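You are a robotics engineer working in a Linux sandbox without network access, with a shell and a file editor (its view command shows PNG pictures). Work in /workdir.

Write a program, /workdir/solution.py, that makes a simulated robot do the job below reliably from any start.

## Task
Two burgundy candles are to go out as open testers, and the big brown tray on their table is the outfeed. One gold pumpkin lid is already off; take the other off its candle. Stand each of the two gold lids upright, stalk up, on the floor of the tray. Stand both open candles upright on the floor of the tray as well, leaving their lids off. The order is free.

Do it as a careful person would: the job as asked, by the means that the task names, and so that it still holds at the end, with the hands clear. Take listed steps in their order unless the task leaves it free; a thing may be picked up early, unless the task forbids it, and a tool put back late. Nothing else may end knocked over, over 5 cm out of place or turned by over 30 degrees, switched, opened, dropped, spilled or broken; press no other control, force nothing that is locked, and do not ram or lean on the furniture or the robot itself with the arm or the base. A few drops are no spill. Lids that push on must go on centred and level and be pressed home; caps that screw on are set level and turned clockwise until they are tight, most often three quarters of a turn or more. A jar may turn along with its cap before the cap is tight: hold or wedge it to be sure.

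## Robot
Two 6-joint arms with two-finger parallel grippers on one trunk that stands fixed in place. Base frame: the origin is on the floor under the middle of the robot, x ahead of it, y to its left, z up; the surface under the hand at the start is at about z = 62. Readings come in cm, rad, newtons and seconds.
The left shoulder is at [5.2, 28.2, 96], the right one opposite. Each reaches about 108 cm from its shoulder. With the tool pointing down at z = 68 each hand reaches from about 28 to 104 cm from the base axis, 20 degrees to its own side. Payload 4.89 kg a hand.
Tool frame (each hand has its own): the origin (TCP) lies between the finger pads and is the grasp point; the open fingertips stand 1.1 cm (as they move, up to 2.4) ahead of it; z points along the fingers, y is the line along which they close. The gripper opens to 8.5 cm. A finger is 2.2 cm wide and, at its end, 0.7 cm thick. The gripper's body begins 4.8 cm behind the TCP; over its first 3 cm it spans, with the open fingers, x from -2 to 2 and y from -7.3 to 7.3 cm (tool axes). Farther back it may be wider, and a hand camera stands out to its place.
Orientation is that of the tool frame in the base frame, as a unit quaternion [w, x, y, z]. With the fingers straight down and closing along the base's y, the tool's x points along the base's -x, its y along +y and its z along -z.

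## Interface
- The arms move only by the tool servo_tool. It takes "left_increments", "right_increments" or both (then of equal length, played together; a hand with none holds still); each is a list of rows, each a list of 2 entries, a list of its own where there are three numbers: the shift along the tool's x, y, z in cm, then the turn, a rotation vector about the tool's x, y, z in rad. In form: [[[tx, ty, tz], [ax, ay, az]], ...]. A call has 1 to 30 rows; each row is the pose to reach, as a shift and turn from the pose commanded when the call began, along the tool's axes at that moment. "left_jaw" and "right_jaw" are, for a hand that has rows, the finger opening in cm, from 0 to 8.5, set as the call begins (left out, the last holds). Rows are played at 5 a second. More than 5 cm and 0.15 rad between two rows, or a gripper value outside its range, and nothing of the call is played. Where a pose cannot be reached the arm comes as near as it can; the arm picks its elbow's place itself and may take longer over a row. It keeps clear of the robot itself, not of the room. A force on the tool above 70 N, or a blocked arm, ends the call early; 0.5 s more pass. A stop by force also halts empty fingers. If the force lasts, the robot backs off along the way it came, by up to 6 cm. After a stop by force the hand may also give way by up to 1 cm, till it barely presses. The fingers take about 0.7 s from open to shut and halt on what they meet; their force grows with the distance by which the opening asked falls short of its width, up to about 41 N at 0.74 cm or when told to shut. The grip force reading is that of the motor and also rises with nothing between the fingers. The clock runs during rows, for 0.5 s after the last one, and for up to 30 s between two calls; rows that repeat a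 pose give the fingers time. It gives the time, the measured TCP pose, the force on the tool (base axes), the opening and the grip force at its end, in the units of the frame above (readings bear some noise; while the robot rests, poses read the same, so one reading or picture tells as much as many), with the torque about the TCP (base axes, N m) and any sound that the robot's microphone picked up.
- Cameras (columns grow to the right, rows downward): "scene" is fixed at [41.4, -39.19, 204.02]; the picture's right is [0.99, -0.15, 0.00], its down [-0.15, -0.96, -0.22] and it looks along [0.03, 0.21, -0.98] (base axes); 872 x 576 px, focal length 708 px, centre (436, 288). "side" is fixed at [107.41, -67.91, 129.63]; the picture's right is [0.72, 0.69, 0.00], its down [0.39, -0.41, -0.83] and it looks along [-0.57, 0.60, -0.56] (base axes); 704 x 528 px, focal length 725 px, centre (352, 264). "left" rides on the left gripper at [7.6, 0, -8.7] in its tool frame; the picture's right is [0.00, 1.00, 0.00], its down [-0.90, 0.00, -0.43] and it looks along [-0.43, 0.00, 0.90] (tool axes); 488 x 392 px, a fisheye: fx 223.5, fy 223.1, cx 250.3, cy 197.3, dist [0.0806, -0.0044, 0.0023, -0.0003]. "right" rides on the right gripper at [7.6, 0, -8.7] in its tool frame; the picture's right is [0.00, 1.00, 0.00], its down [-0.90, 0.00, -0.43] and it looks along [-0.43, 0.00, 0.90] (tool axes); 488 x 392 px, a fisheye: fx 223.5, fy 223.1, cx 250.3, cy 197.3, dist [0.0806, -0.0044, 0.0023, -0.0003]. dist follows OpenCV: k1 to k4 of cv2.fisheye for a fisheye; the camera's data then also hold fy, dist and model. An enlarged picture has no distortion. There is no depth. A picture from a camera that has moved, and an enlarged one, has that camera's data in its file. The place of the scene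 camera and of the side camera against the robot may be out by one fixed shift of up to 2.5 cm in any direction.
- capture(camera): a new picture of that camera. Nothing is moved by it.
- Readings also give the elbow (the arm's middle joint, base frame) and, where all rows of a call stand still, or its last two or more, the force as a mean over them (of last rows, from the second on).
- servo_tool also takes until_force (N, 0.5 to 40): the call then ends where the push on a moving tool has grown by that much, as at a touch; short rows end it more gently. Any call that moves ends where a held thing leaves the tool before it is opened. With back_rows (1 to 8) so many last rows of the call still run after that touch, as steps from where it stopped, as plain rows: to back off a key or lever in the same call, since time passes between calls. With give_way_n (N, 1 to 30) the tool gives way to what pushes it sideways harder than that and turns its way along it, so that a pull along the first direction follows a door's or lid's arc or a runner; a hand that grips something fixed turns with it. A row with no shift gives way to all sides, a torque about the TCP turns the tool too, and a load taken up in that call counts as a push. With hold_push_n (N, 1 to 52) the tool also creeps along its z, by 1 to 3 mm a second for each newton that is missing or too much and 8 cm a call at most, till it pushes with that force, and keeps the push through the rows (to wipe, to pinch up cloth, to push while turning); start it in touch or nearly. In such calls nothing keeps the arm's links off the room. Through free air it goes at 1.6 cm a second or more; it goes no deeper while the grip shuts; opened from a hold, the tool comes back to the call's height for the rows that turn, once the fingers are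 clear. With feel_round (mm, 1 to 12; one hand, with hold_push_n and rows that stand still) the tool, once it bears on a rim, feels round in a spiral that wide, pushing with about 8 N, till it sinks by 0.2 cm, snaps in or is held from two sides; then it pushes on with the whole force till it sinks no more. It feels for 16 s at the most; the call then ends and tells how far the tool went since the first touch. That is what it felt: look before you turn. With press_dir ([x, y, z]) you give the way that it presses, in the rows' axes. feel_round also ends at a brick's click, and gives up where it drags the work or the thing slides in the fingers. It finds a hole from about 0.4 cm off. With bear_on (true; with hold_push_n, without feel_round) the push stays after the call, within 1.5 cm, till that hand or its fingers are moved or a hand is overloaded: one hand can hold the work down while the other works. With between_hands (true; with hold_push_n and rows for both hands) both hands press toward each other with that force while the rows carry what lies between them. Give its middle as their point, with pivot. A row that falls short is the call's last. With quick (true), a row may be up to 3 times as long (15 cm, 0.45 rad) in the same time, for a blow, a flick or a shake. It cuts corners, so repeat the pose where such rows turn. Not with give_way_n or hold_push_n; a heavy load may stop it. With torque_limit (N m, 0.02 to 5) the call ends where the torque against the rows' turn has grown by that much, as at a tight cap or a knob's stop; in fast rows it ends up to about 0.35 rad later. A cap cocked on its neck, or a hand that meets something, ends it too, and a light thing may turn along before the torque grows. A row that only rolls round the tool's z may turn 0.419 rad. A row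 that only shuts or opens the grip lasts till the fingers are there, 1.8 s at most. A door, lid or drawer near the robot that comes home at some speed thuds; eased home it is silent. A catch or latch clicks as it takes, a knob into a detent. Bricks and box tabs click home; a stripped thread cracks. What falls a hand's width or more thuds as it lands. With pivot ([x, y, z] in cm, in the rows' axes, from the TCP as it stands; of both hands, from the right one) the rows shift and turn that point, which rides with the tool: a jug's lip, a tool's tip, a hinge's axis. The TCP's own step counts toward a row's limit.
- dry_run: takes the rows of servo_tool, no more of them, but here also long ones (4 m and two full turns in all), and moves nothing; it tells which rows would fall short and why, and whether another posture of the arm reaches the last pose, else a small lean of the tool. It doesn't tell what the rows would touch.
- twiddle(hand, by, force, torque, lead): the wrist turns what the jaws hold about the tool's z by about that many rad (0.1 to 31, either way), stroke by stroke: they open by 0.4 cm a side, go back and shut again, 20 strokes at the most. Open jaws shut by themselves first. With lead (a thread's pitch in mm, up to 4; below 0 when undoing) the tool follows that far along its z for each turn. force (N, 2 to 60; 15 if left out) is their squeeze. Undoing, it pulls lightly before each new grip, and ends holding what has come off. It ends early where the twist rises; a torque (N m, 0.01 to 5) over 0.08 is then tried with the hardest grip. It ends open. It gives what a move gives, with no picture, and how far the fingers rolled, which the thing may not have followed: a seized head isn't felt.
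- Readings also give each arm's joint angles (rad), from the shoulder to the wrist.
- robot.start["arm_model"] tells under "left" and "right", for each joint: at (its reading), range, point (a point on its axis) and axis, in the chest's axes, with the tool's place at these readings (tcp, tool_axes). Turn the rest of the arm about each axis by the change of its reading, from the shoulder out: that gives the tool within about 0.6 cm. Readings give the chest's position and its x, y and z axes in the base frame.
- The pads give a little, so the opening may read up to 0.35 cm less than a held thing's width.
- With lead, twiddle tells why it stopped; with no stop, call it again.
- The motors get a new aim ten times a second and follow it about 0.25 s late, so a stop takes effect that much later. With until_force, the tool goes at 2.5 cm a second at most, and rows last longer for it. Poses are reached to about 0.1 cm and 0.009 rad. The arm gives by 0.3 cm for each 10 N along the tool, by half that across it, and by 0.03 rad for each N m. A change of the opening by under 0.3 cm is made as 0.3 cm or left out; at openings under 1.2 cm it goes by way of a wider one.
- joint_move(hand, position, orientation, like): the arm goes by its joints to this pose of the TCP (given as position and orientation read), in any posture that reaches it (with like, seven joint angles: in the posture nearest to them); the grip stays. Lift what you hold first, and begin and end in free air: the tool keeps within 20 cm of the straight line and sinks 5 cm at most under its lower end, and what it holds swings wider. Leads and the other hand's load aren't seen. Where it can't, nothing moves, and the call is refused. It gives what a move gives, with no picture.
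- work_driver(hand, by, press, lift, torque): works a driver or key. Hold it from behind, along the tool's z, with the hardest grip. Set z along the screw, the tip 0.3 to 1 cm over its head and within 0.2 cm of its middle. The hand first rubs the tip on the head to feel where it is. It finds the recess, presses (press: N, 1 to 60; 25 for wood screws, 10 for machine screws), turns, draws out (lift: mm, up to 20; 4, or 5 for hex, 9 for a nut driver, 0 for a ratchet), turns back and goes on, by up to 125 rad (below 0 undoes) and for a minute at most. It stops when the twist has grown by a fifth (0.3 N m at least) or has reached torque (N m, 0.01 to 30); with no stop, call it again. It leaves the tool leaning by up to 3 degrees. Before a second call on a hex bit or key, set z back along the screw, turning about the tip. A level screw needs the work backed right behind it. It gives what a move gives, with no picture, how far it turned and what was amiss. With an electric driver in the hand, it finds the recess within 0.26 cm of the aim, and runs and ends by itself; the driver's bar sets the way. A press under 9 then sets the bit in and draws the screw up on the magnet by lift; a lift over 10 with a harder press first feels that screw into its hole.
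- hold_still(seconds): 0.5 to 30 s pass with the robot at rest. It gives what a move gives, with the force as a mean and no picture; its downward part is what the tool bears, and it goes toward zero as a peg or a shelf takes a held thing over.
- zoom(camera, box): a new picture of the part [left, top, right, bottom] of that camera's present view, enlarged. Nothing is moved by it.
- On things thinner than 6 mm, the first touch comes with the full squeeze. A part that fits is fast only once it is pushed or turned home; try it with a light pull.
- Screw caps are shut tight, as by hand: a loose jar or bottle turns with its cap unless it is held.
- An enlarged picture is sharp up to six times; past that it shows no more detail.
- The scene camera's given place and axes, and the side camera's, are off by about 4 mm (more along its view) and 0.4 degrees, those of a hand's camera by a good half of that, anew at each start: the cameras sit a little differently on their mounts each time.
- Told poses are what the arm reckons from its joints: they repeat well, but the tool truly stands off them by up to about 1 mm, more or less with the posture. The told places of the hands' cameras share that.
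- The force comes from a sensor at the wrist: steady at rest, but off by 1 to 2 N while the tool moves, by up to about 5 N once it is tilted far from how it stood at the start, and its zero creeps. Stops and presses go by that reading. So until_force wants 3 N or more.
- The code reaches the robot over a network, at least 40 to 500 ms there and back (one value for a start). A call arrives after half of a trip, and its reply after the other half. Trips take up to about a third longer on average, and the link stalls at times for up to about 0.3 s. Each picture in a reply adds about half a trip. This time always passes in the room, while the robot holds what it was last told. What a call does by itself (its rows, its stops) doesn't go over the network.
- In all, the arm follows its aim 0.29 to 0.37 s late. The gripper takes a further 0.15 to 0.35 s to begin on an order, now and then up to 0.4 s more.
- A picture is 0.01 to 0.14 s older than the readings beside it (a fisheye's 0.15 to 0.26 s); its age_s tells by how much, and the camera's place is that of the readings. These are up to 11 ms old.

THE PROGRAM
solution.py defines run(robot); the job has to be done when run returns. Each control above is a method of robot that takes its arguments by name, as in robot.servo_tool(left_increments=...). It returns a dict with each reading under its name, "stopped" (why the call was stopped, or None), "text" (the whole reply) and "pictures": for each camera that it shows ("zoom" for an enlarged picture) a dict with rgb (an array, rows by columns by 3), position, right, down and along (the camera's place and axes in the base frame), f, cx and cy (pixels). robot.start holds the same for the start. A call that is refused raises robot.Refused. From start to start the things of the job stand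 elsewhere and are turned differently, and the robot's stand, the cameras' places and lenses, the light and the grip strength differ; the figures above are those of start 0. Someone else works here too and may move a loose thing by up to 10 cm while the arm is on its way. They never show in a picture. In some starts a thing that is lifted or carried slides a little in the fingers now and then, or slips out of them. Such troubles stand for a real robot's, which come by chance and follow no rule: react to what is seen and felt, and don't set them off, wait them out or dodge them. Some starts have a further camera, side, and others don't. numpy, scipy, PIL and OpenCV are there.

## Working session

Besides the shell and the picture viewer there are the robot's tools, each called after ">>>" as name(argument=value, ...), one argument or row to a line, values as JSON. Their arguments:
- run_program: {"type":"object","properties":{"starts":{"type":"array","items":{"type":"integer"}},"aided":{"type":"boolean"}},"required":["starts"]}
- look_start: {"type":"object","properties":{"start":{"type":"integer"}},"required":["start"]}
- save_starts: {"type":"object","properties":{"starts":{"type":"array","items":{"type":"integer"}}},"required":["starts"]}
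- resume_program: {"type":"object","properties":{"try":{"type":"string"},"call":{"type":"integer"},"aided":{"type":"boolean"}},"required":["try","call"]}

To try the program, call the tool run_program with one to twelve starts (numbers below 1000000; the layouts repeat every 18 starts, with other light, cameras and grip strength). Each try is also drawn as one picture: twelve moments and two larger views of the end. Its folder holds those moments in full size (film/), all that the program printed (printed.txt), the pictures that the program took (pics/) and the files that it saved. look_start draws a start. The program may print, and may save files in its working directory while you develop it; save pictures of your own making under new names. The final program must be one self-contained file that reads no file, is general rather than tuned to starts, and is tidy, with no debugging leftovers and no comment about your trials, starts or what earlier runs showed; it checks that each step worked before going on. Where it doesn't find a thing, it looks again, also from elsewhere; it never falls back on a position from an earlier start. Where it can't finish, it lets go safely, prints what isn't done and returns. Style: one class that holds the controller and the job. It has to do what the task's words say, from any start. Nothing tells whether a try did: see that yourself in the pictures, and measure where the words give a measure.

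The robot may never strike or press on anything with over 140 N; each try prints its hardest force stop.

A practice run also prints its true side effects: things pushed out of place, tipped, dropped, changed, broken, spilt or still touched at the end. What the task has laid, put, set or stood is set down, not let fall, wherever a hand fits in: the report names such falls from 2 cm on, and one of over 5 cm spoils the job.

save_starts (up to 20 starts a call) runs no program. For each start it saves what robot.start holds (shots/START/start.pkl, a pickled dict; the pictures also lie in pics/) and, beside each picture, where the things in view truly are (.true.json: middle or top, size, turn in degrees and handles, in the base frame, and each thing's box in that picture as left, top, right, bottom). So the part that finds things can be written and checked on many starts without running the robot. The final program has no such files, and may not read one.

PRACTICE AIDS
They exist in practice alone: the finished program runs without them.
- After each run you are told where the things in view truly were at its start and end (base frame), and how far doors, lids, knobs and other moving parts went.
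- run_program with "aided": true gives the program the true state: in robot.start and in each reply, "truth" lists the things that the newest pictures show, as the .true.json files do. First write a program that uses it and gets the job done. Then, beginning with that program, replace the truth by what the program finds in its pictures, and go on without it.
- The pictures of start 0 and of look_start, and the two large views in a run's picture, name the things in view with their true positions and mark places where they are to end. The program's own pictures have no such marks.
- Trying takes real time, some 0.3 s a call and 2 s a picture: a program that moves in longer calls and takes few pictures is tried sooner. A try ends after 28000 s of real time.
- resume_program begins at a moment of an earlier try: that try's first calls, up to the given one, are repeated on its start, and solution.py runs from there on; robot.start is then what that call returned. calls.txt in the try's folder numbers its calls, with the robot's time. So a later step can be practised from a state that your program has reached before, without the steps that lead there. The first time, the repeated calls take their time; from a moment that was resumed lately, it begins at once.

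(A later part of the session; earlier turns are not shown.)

View /workdir/my/scenes0.png

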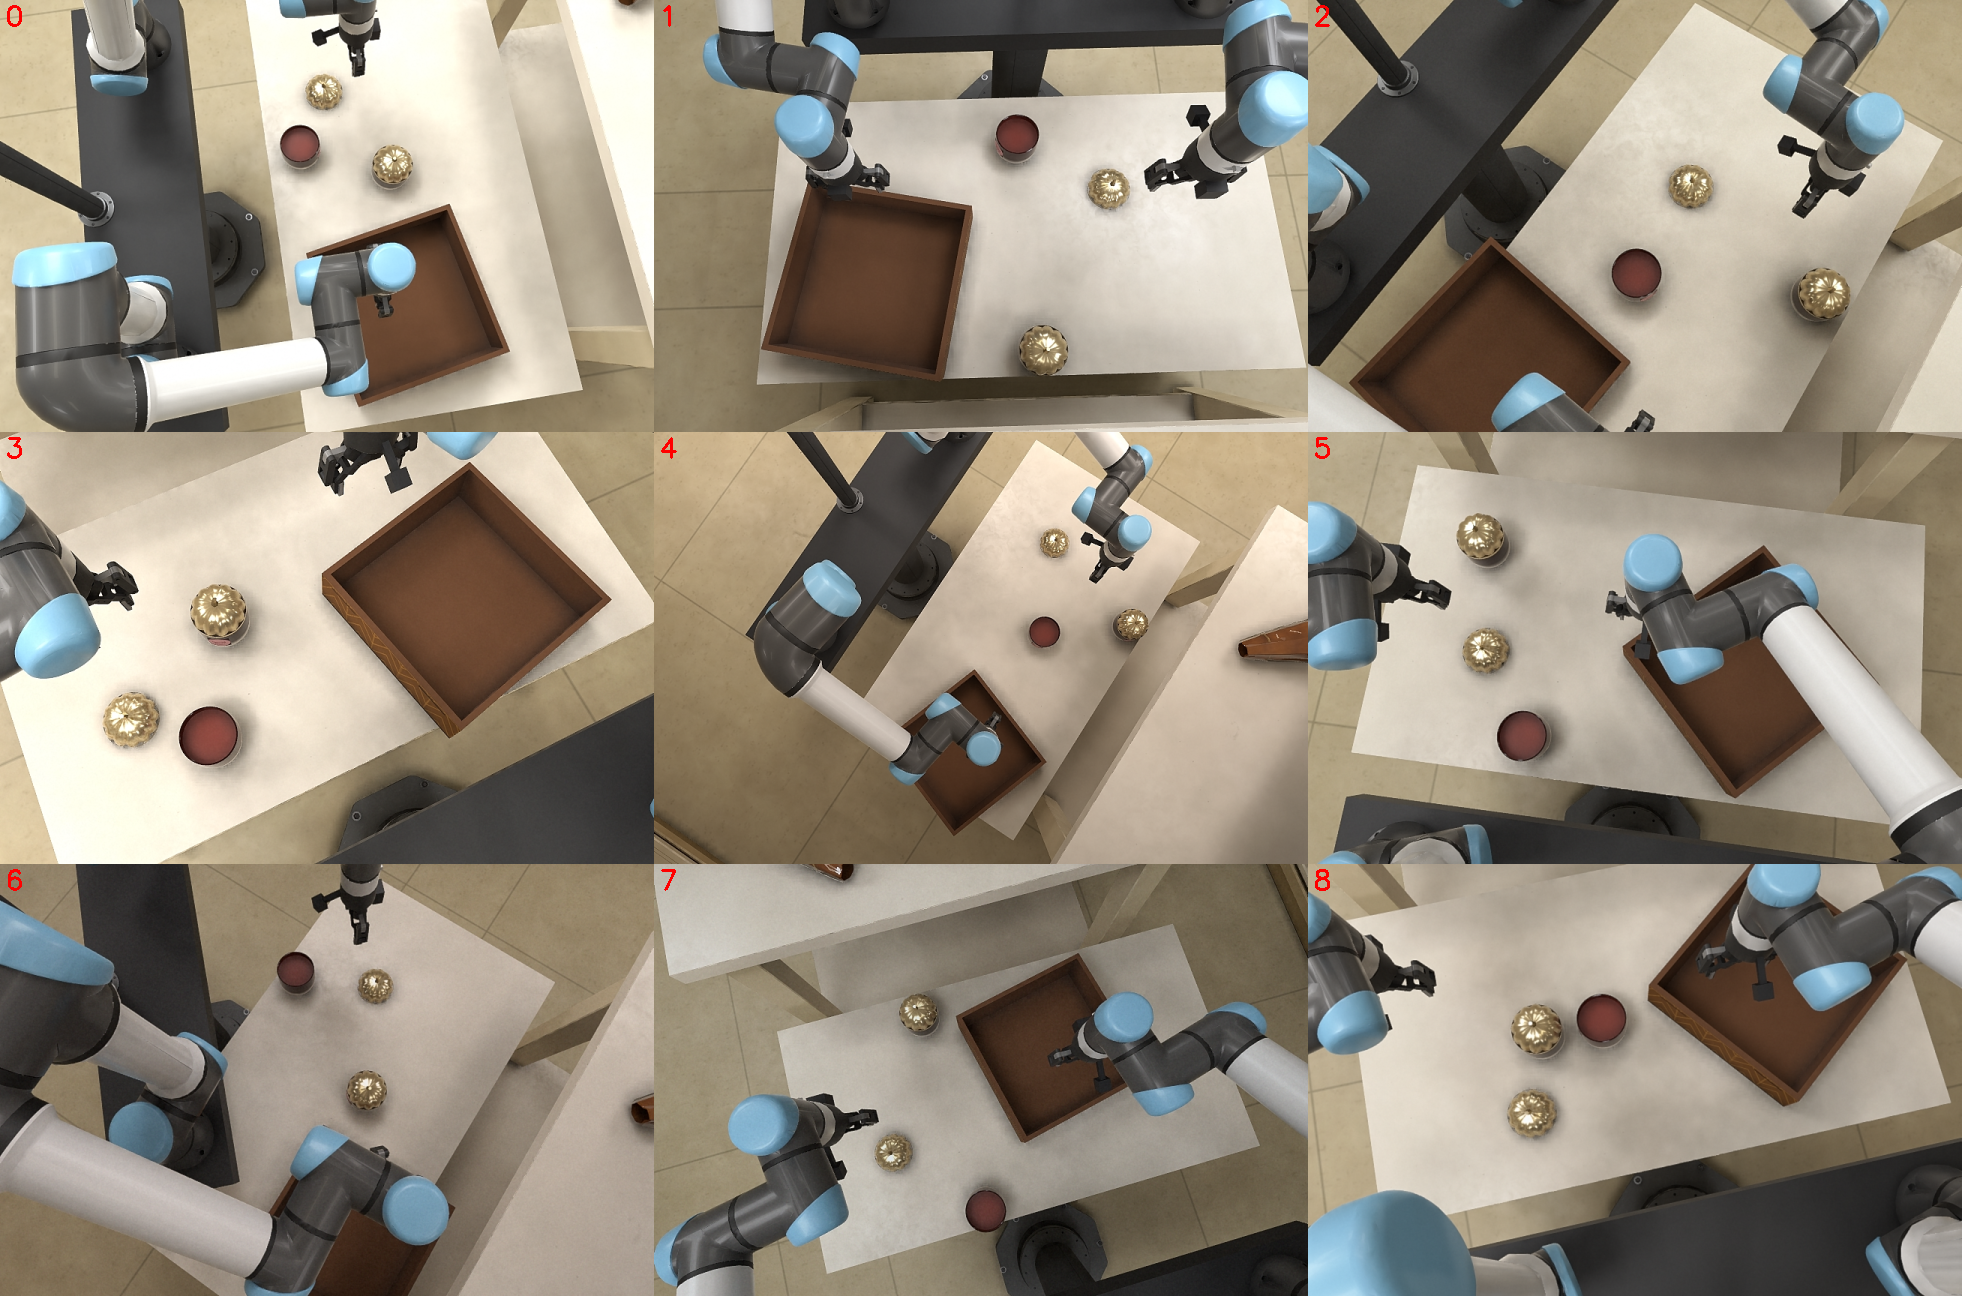

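View /workdir/my/scenes1.png

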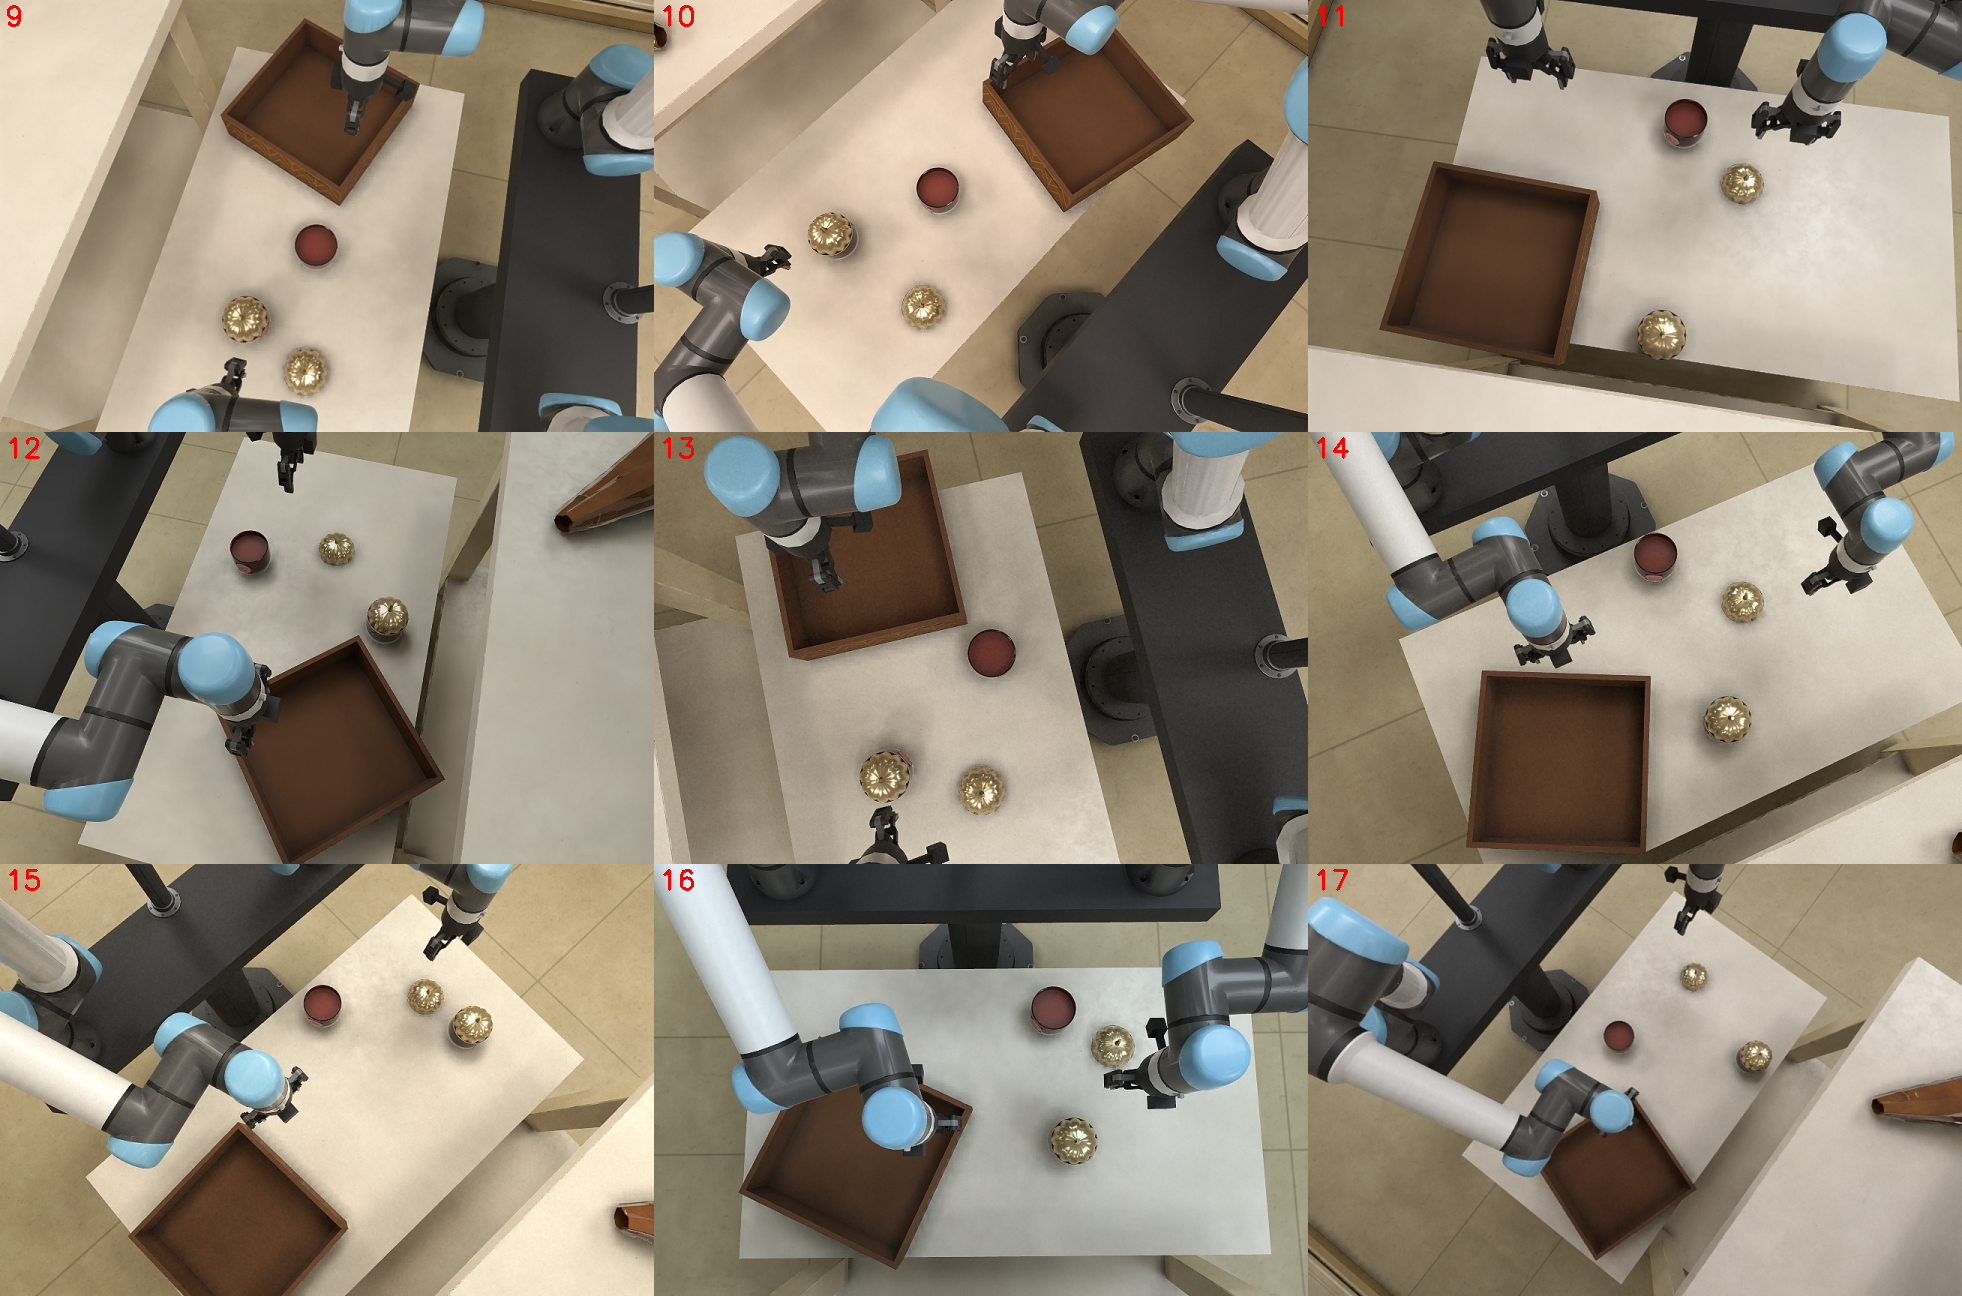

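```bash
cd /workdir; python3 -c "
import pickle,numpy as np,cv2
ims=[]
for s in range(12):
    d=pickle.load(open(f'shots/{s}/start.pkl','rb'))
    im=cv2.resize(d['pictures']['side']['rgb'],(528,396),interpolation=cv2.INTER_AREA)[:,:,::-1].copy()
    cv2.putText(im,str(s),(5,25),0,0.9,(0,0,255),2)
    ims.append(im)
cv2.imwrite(f'my/sides.png',np.vstack([np.hstack(ims[i*4:i*4+4]) for i in range(3)]))
"
cat > solution.py <<'E'
import numpy as np, pickle
def proj(p,X):
    d=np.array(X)-p['position']
    z=d@p['along']
    return np.array([p['cx']+p['f']*(d@p['right'])/z,p['cy']+p['f']*(d@p['down'])/z]),z
def run(robot):
    print(robot.start.keys())
    print(robot.start['truth'])
    tr=robot.start['truth']
    for t in tr:
        if 'candle' in t['name'] or 'lid' in t['name']:
            for cam in ['side','scene']:
                p=robot.start['pictures'][cam]
                uv,z=proj(p,t['centre'])
                r=p['f']*9/z
                try:
                    o=robot.zoom(camera=cam,box=[int(uv[0]-r),int(uv[1]-r),int(uv[0]+r),int(uv[1]+r)])
                    print(o['text'],{k:(v if k!='rgb' else v.shape) for k,v in o['pictures']['zoom'].items()})
                except robot.Refused as e: print(e)
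    o=robot.zoom(camera='left',box=[200,40,360,170])
    print(o['text'],{k:(v if k!='rgb' else v.shape) for k,v in o['pictures']['zoom'].items()})
    o=robot.servo_tool(left_increments=[[[0,0,1],[0,0,0]]])
    print(o['text'],list(o['pictures']),o.keys())
    o=robot.capture(camera='left')
    print(o['text'],list(o['pictures']),o.keys())
    o=robot.dry_run(left_increments=[[[-60,0,1],[0,0,0]]])
    print(o)
    o=robot.dry_run(left_increments=[[[-10,0,1],[0,0,0]]])
    print(o)
    o=robot.hold_still(seconds=0.5)
    print(o)
E
```

```text
(no output)
```

>>> run_program(
  starts=[0],
  aided=true,
)

```text
start 0: the program ran to its end; ended at 3 s after 14 calls; force stops 0; side effects: none; picture: runs/002_start0/film.png
truly, at the start (base frame, cm): gold pumpkin lid middle [51.8, 30.0, 65.5], turned -180.0 degrees; upper left wreath tray top [62.7, -33.1, 62.4], turned -170.0 degrees; burgundy candle middle [66.2, 3.0, 65.9], turned -130.0 degrees; gold pumpkin lid middle [66.2, 3.0, 73.4], turned -130.0 degrees; burgundy candle middle [42.6, 12.8, 65.9], turned 76.0 degrees; kraft wreath tray middle [62.6, -33.1, 67.2], turned -170.0 degrees
truly, at the end (base frame, cm): gold pumpkin lid middle [51.8, 30.0, 65.5], turned -180.0 degrees; upper left wreath tray top [62.7, -33.1, 62.4], turned -170.0 degrees; burgundy candle middle [66.2, 3.0, 65.9], turned -130.0 degrees; gold pumpkin lid middle [66.2, 3.0, 73.4], turned -130.0 degrees; burgundy candle middle [42.6, 12.8, 65.9], turned 76.0 degrees; kraft wreath tray middle [62.6, -33.1, 67.2], turned -170.0 degrees
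res': {}}
{'stopped': None, 'text': 'time: 3.1\nleft_position: [58.5, 25.53, 88.3]\nleft_orientation: [0.001, 0.0, 1.0, 0.0]\nleft_contact_force: [0.5, 0.8, -0.3]\nleft_mean force: [0.31, 0.63, -0.38]\nleft_ft_torque: [-0.11, 0.07, 0.01]\nleft_width: 8.51\nleft_grasp_force: 0.0\nleft_joint angles: [0.058, 0.297, 0.0, 1.937, 2.236, 1.571, 0.058]\nleft_elbow: [18.4, 40.59, 136.59]\nright_position: [54.21, -28.99, 93.22]\nright_orientation: [0.0, 0.0, 1.0, 0.0]\nright_contact_force: [0.3, 0.1, 0.1]\nright_mean force: [-0.01, -0.02, 0.01]\nright_ft_torque: [-0.02, 0.05, 0.0]\nright_width: 8.51\nright_grasp_force: 0.0\nright_joint angles: [-0.007, 0.115, 0.0, 2.016, 2.131, 1.571, -0.007]\nright_elbow: [10.88, -41.3, 138.2]\nchest position: [-0.0, -0.01, 95.98]\nchest axes: [[1.0, 0.0, 0.0], [0.0, 1.0, 0.0], [0.0, 0.0, 1.0]]', 'time': 3.1, 'left_position': [58.5, 25.53, 88.3], 'left_orientation': [0.001, 0.0, 1.0, 0.0], 'left_contact_force': [0.5, 0.8, -0.3], 'left_mean force': [0.31, 0.63, -0.38], 'left_ft_torque': [-0.11, 0.07, 0.01], 'left_width': 8.51, 'left_grasp_force': 0.0, 'left_joint angles': [0.058, 0.297, 0.0, 1.937, 2.236, 1.571, 0.058], 'left_elbow': [18.4, 40.59, 136.59], 'right_position': [54.21, -28.99, 93.22], 'right_orientation': [0.0, 0.0, 1.0, 0.0], 'right_contact_force': [0.3, 0.1, 0.1], 'right_mean force': [-0.01, -0.02, 0.01], 'right_ft_torque': [-0.02, 0.05, 0.0], 'right_width': 8.51, 'right_grasp_force': 0.0, 'right_joint angles': [-0.007, 0.115, 0.0, 2.016, 2.131, 1.571, -0.007], 'right_elbow': [10.88, -41.3, 138.2], 'chest position': [-0.0, -0.01, 95.98], 'chest axes': [[1.0, 0.0, 0.0], [0.0, 1.0, 0.0], [0.0, 0.0, 1.0]], 'truth': [{'name': 'gold pumpkin lid', 'centre': [51.8, 30.0, 65.5], 'size': [10.4, 10.4, 7.0], 'yaw': -180.0, 'tilt': 0, 'foot_top_z':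 [62.0, 69.0]}, {'name': 'upper left wreath tray', 'top': [62.7, -33.1, 62.4], 'size': [36.0, 36.0], 'yaw': -170.0}, {'name': 'burgundy candle', 'centre': [66.2, 3.0, 65.9], 'size': [10.6, 10.6, 7.8], 'yaw': -130.0, 'tilt': 0, 'foot_top_z': [62.0, 69.8]}, {'name': 'gold pumpkin lid', 'centre': [66.2, 3.0, 73.4], 'size': [10.2, 10.2, 7.0], 'yaw': -130.0, 'tilt': 0, 'foot_top_z': [69.8, 76.9]}, {'name': 'burgundy candle', 'centre': [42.6, 12.8, 65.9], 'size': [10.8, 10.8, 7.8], 'yaw': 76.0, 'tilt': 0, 'foot_top_z': [62.0, 69.8]}, {'name': 'kraft wreath tray', 'centre': [62.6, -33.1, 67.2], 'size': [39.0, 39.0, 10.5], 'yaw': -170.0, 'tilt': 0, 'foot_top_z': [62.0, 72.5]}], 'pictures': {}}
```

View /workdir/my/sides.png

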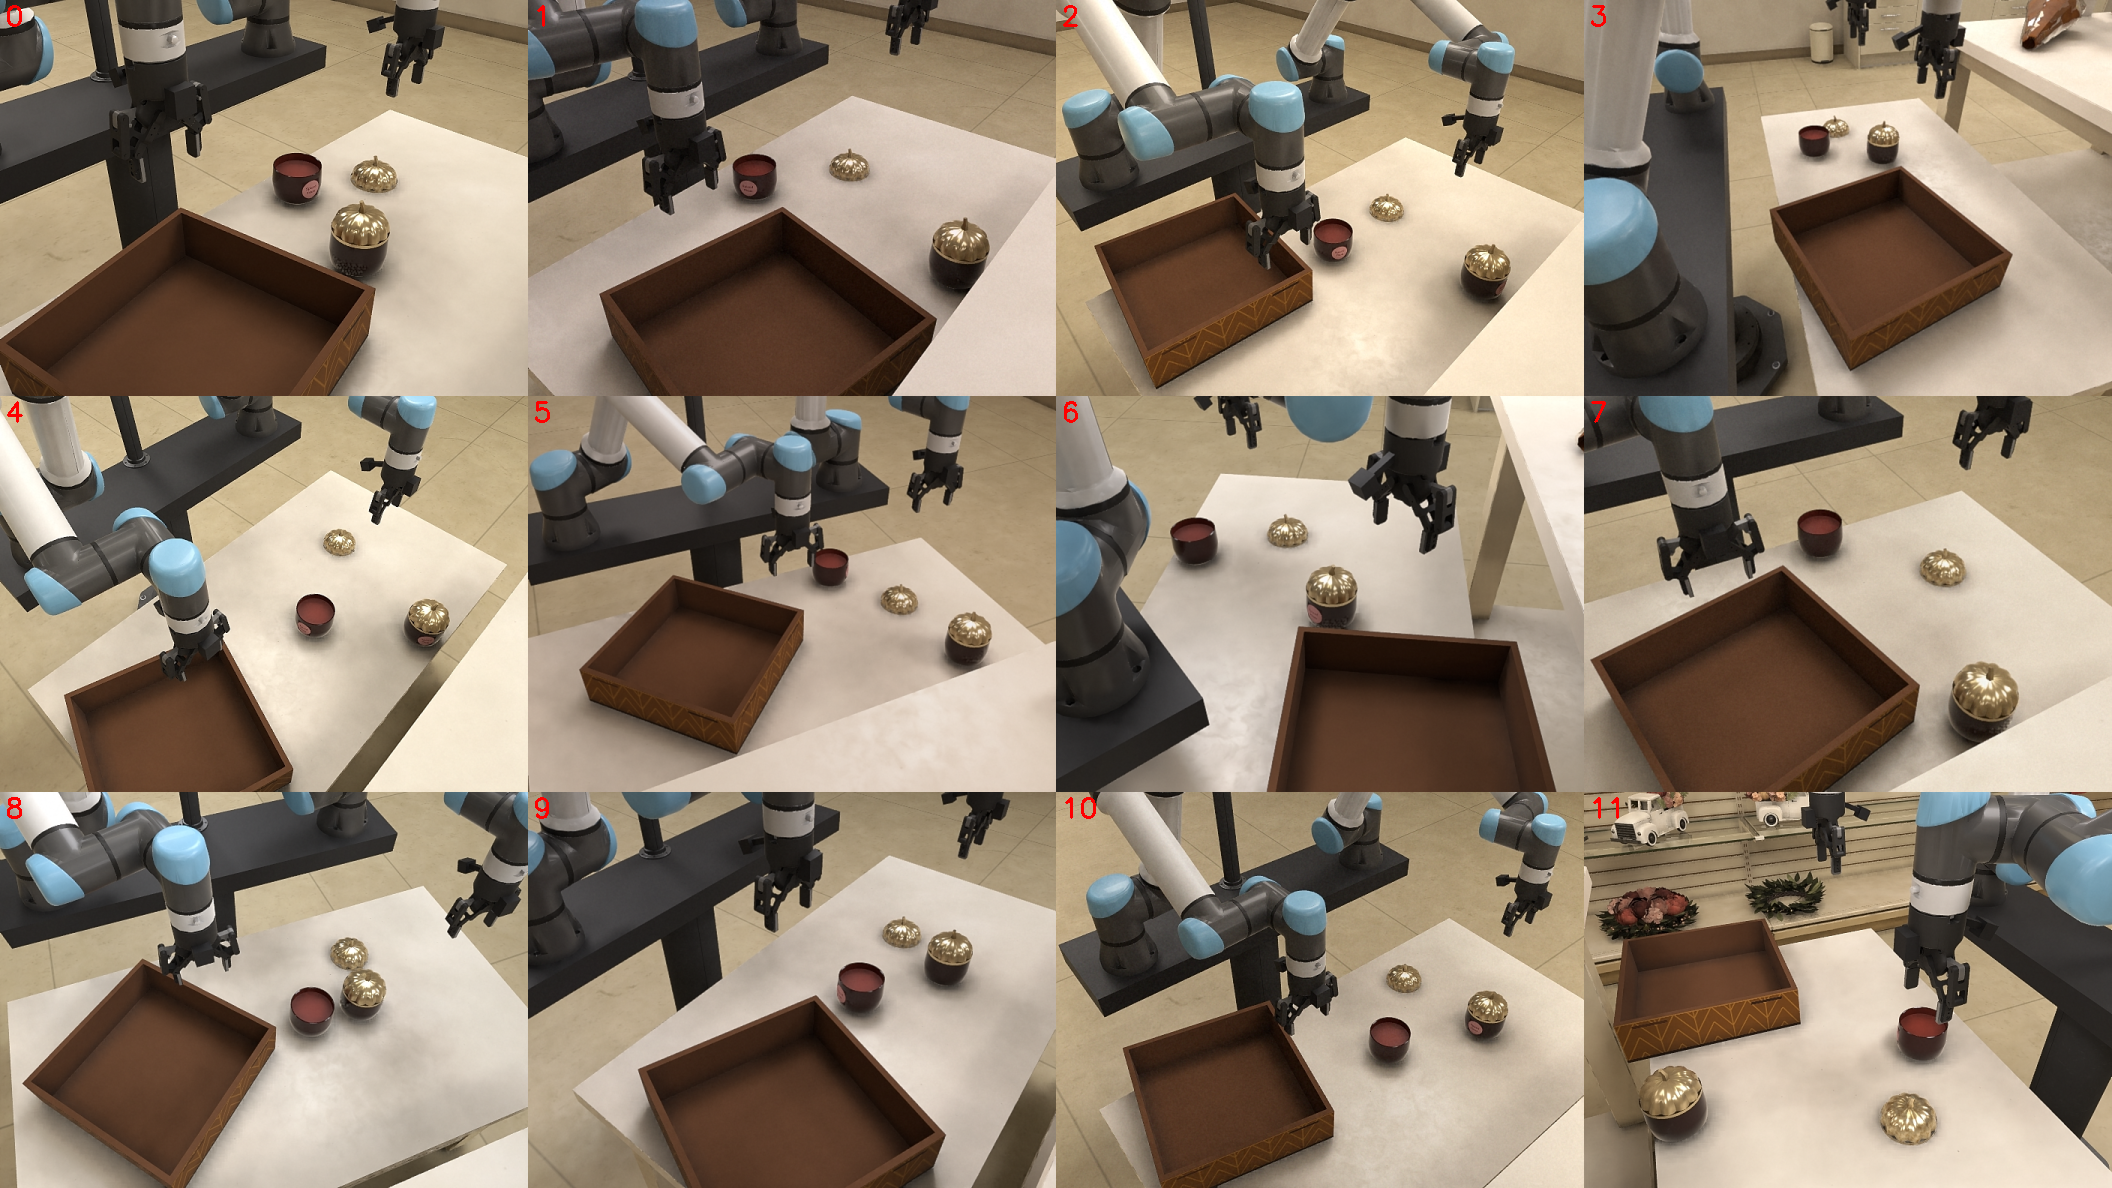

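```bash
cd /workdir; ls -R runs | head -60; cut -c1-900 runs/002_start0/printed.txt | head -150; cat runs/002_start0/calls.txt
```

```text
runs:
002_start0

runs/002_start0:
calls.txt
film
film.png
pics
printed.txt
solution.py

runs/002_start0/film:
00_0s.png
01_0s.png
02_0s.png
03_0s.png
04_0s.png
05_0s.png
06_3s.png
07_3s.png
08_3s.png
09_3s.png
10_3s.png
11_3s.png

runs/002_start0/pics:
000_left.json
000_left.png
000_right.json
000_right.png
000_scene.json
000_scene.png
000_side.json
000_side.png
001_zoom.json
001_zoom.png
002_zoom.json
002_zoom.png
003_zoom.json
003_zoom.png
004_zoom.json
004_zoom.png
005_zoom.json
005_zoom.png
006_zoom.json
006_zoom.png
007_zoom.json
007_zoom.png
008_zoom.json
008_zoom.png
009_zoom.json
009_zoom.png
011_left.json
011_left.png
dict_keys(['stopped', 'text', 'time', 'left_position', 'left_orientation', 'left_contact_force', 'left_ft_torque', 'left_width', 'left_grasp_force', 'left_joint angles', 'left_elbow', 'right_position', 'right_orientation', 'right_contact_force', 'right_ft_torque', 'right_width', 'right_grasp_force', 'right_joint angles', 'right_elbow', 'chest position', 'chest axes', 'truth', 'pictures', 'arm_model'])
[{'name': 'gold pumpkin lid', 'centre': [51.8, 30.0, 65.5], 'size': [10.4, 10.4, 7.0], 'yaw': -180.0, 'tilt': 0, 'foot_top_z': [62.0, 69.0]}, {'name': 'upper left wreath tray', 'top': [62.7, -33.1, 62.4], 'size': [36.0, 36.0], 'yaw': -170.0}, {'name': 'burgundy candle', 'centre': [66.2, 3.0, 65.9], 'size': [10.6, 10.6, 7.8], 'yaw': -130.0, 'tilt': 0, 'foot_top_z': [62.0, 69.8]}, {'name': 'gold pumpkin lid', 'centre': [66.2, 3.0, 73.4], 'size': [10.2, 10.2, 7.0], 'yaw': -130.0, 'tilt': 0, 'foot_top_z': [69.8, 76.9]}, {'name': 'burgundy candle', 'centre': [42.6, 12.8, 65.9], 'size': [10.8, 10.8, 7.8], 'yaw': 76.0,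 'tilt': 0, 'foot_top_z': [62.0, 69.8]}, {'name': 'kraft wreath tray', 'centre': [62.6, -33.1, 67.2], 'size': [39.0, 39.0, 10.5], 'yaw': -170.0, 'tilt': 0, 'foot_top_z': [62.0, 72.5]}]
5.13 times; it has an f, cx and cy of its own {'position': array([107.41, -67.91, 129.63]), 'right': array([0.7209, 0.693 , 0.    ]), 'down': array([ 0.3897, -0.4054, -0.8269]), 'along': array([-0.573 ,  0.5961, -0.5624]), 'f': 3718.2, 'cx': -463.1, 'cy': 512.6, 'age_s': 0.102, 'rgb': (528, 704, 3)}
6.86 times; it has an f, cx and cy of its own {'position': array([ 41.4 , -39.19, 204.02]), 'right': array([ 0.9885, -0.1512,  0.    ]), 'down': array([-0.1476, -0.9649, -0.2173]), 'along': array([ 0.0329,  0.2148, -0.9761]), 'f': 4851.1, 'cx': 446.3, 'cy': 1522.3, 'age_s': 0.117, 'rgb': (576, 872, 3)}
4.13 times; it has an f, cx and cy of its own {'position': array([107.41, -67.91, 129.63]), 'right': array([0.7209, 0.693 , 0.    ]), 'down': array([ 0.3897, -0.4054, -0.8269]), 'along': array([-0.573 ,  0.5961, -0.5624]), 'f': 2992.0, 'cx': -217.2, 'cy': 33.0, 'age_s': 0.122, 'rgb': (528, 704, 3)}
6.55 times; it has an f, cx and cy of its own {'position': array([ 41.4 , -39.19, 204.02]), 'right': array([ 0.9885, -0.1512,  0.    ]), 'down': array([-0.1476, -0.9649, -0.2173]), 'along': array([ 0.0329,  0.2148, -0.9761]), 'f': 4630.6, 'cx': -140.0, 'cy': 752.7, 'age_s': 0.114, 'rgb': (576, 872, 3)}
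3.94 times; it has an f, cx and cy of its own {'position': array([107.41, -67.91, 129.63]), 'right': array([0.7209, 0.693 , 0.    ]), 'down': array([ 0.3897, -0.4054, -0.8269]), 'along': array([-0.573 ,  0.5961, -0.5624]), 'f': 2858.0, 'cx': -215.4, 'cy': 216.7, 'age_s': 0.109, 'rgb': (528, 704, 3)}
6.19 times; it has an f, cx and cy of its own {'position': array([ 41.4 , -39.19, 204.02]), 'right': array([ 0.9885, -0.1512,  0.    ]), 'down': array([-0.1476, -0.9649, -0.2173]), 'along': array([ 0.0329,  0.2148, -0.9761]), 'f': 4381.7, 'cx': -140.0, 'cy': 799.0, 'age_s': 0.1, 'rgb': (576, 872, 3)}
4.89 times; it has an f, cx and cy of its own {'position': array([107.41, -67.91, 129.63]), 'right': array([0.7209, 0.693 , 0.    ]), 'down': array([ 0.3897, -0.4054, -0.8269]), 'along': array([-0.573 ,  0.5961, -0.5624]), 'f': 3546.1, 'cx': 83.1, 'cy': 420.4, 'age_s': 0.118, 'rgb': (528, 704, 3)}
6.55 times; it has an f, cx and cy of its own {'position': array([ 41.4 , -39.19, 204.02]), 'right': array([ 0.9885, -0.1512,  0.    ]), 'down': array([-0.1476, -0.9649, -0.2173]), 'along': array([ 0.0329,  0.2148, -0.9761]), 'f': 4630.6, 'cx': 648.7, 'cy': 936.0, 'age_s': 0.11, 'rgb': (576, 872, 3)}
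2.51 times; it has an f, cx and cy of its own {'position': array([50.95, 25.58, 98.  ]), 'right': array([ 3.e-04,  1.e+00, -0.e+00]), 'down': array([ 9.028e-01, -2.000e-04,  4.300e-01]), 'along': array([ 4.300e-01, -1.000e-04, -9.028e-01]), 'f': 560.8, 'cx': 146.8, 'cy': 523.1, 'age_s': 0.245, 'rgb': (488, 488, 3)}
time: 1.9
left_position: [58.5, 25.53, 88.3]
left_orientation: [0.0, 0.0, 1.0, 0.0]
left_contact_force: [0.4, 0.6, -0.3]
left_ft_torque: [-0.08, 0.05, 0.01]
left_width: 8.51
left_grasp_force: 0.1
left_joint angles: [0.058, 0.297, 0.0, 1.937, 2.236, 1.571, 0.058]
left_elbow: [18.4, 40.59, 136.59]
right_position: [54.21, -28.99, 93.21]
right_orientation: [0.0, 0.0, 1.0, 0.0]
right_contact_force: [-0.2, 0.2, -0.1]
right_ft_torque: [-0.03, -0.03, 0.0]
right_width: 8.51
right_grasp_force: 0.1
right_joint angles: [-0.007, 0.115, 0.0, 2.016, 2.131, 1.571, -0.007]
right_elbow: [10.88, -41.3, 138.2]
left joints allow a turn about the tool's z of: [2.967, -2.967]
chest position: [-0.0, -0.01, 95.98]
chest axes: [[1.0, 0.0, 0.0], [0.0, 1.0, 0.0], [0.0, 0.0, 1.0]] [] dict_keys(['stopped', 'text', 'time', 'left_position', 'left_orientation', 'left_contact_force', 'left_ft_torque', 'left_width', 'left_grasp_force', 'left_joint angles', 'left_elbow', 'right_position', 'right_orientation', 'right_contact_force', 'right_ft_torque', 'right_width', 'right_grasp_force', 'right_joint angles', 'right_elbow', "left joints allow a turn about the tool's z of", 'chest position', 'chest axes', 'truth', 'pictures'])
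taken ['left'] dict_keys(['stopped', 'text', 'taken', 'truth', 'pictures'])
{'stopped': None, 'text': 'left hand would fall short: row 1 (row 1: joint 3 at its end (1 is at the shoulder); short by 22.8 cm and 0.0 rad; no clear posture reaches the last pose from here)', 'left hand would fall short': 'row 1 (row 1: joint 3 at its end (1 is at the shoulder); short by 22.8 cm and 0.0 rad; no clear posture reaches the last pose from here)', 'truth': [{'name': 'gold pumpkin lid', 'centre': [51.8, 30.0, 65.5], 'size': [10.4, 10.4, 7.0], 'yaw': -180.0, 'tilt': 0, 'foot_top_z': [62.0, 69.0]}, {'name': 'upper left wreath tray', 'top': [62.7, -33.1, 62.4], 'size': [36.0, 36.0], 'yaw': -170.0}, {'name': 'burgundy candle', 'centre': [66.2, 3.0, 65.9], 'size': [10.6, 10.6, 7.8], 'yaw': -130.0, 'tilt': 0, 'foot_top_z': [62.0, 69.8]}, {'name': 'gold pumpkin lid', 'centre': [66.2, 3.0, 73.4], 'size': [10.2, 10.2, 7.0], 'yaw': -130.0, 'tilt': 0, 'foot_top_z': [69.8, 76.9]}, {'nam
{'stopped': None, 'text': 'every row is in reach', 'every row is in reach': '', 'truth': [{'name': 'gold pumpkin lid', 'centre': [51.8, 30.0, 65.5], 'size': [10.4, 10.4, 7.0], 'yaw': -180.0, 'tilt': 0, 'foot_top_z': [62.0, 69.0]}, {'name': 'upper left wreath tray', 'top': [62.7, -33.1, 62.4], 'size': [36.0, 36.0], 'yaw': -170.0}, {'name': 'burgundy candle', 'centre': [66.2, 3.0, 65.9], 'size': [10.6, 10.6, 7.8], 'yaw': -130.0, 'tilt': 0, 'foot_top_z': [62.0, 69.8]}, {'name': 'gold pumpkin lid', 'centre': [66.2, 3.0, 73.4], 'size': [10.2, 10.2, 7.0], 'yaw': -130.0, 'tilt': 0, 'foot_top_z': [69.8, 76.9]}, {'name': 'burgundy candle', 'centre': [42.6, 12.8, 65.9], 'size': [10.8, 10.8, 7.8], 'yaw': 76.0, 'tilt': 0, 'foot_top_z': [62.0, 69.8]}, {'name': 'kraft wreath tray', 'centre': [62.6, -33.1, 67.2], 'size': [39.0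, 39.0, 10.5], 'yaw': -170.0, 'tilt': 0, 'foot_top_z': [62.0, 72.5]}], 'pictu
{'stopped': None, 'text': 'time: 3.1\nleft_position: [58.5, 25.53, 88.3]\nleft_orientation: [0.001, 0.0, 1.0, 0.0]\nleft_contact_force: [0.5, 0.8, -0.3]\nleft_mean force: [0.31, 0.63, -0.38]\nleft_ft_torque: [-0.11, 0.07, 0.01]\nleft_width: 8.51\nleft_grasp_force: 0.0\nleft_joint angles: [0.058, 0.297, 0.0, 1.937, 2.236, 1.571, 0.058]\nleft_elbow: [18.4, 40.59, 136.59]\nright_position: [54.21, -28.99, 93.22]\nright_orientation: [0.0, 0.0, 1.0, 0.0]\nright_contact_force: [0.3, 0.1, 0.1]\nright_mean force: [-0.01, -0.02, 0.01]\nright_ft_torque: [-0.02, 0.05, 0.0]\nright_width: 8.51\nright_grasp_force: 0.0\nright_joint angles: [-0.007, 0.115, 0.0, 2.016, 2.131, 1.571, -0.007]\nright_elbow: [10.88, -41.3, 138.2]\nchest position: [-0.0, -0.01, 95.98]\nchest axes: [[1.0, 0.0, 0.0], [0.0, 1.0, 0.0], [0.0, 0.0, 1.0]]', 'time': 3.1, 'left_position': [58.5, 25.53, 88.3], 'left_orientation': [0.001
1 0.1 s zoom
2 0.2 s zoom
3 0.3 s zoom
4 0.4 s zoom
5 0.5 s zoom
6 0.6 s zoom
7 0.7 s zoom
8 0.8 s zoom
9 0.9 s zoom
10 1.9 s servo_tool
11 1.9 s capture
12 2.0 s dry_run
13 2.1 s dry_run
14 3.1 s hold_still
```

```bash
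cd /workdir; cat > mont.py <<'E'
import sys,cv2,numpy as np
def mont(files,out,cols=3,w=650):
    ims=[]
    for f in files:
        im=cv2.imread(f) if isinstance(f,str) else f
        s=w/im.shape[1]
        im=cv2.resize(im,None,fx=s,fy=s,interpolation=cv2.INTER_AREA if s<1 else cv2.INTER_CUBIC)
        if isinstance(f,str): cv2.putText(im,f.split('/')[-1][:-4],(3,16),0,0.55,(0,0,255),2)
        ims.append(im)
    h=max(i.shape[0] for i in ims)
    ims=[np.pad(i[:,:w],((0,h-i.shape[0]),(0,max(0,w-i.shape[1])),(0,0))) for i in ims]
    while len(ims)%cols: ims.append(np.zeros_like(ims[0]))
    cv2.imwrite(out,np.vstack([np.hstack(ims[i:i+cols]) for i in range(0,len(ims),cols)]))
if __name__=='__main__':
    mont(sys.argv[4:],sys.argv[1],int(sys.argv[2]),int(sys.argv[3]))
E
python3 mont.py my/m.png 3 650 runs/002_start0/pics/00{1,3,5,7,8,9}_zoom.png
```

```text
(no output)
```

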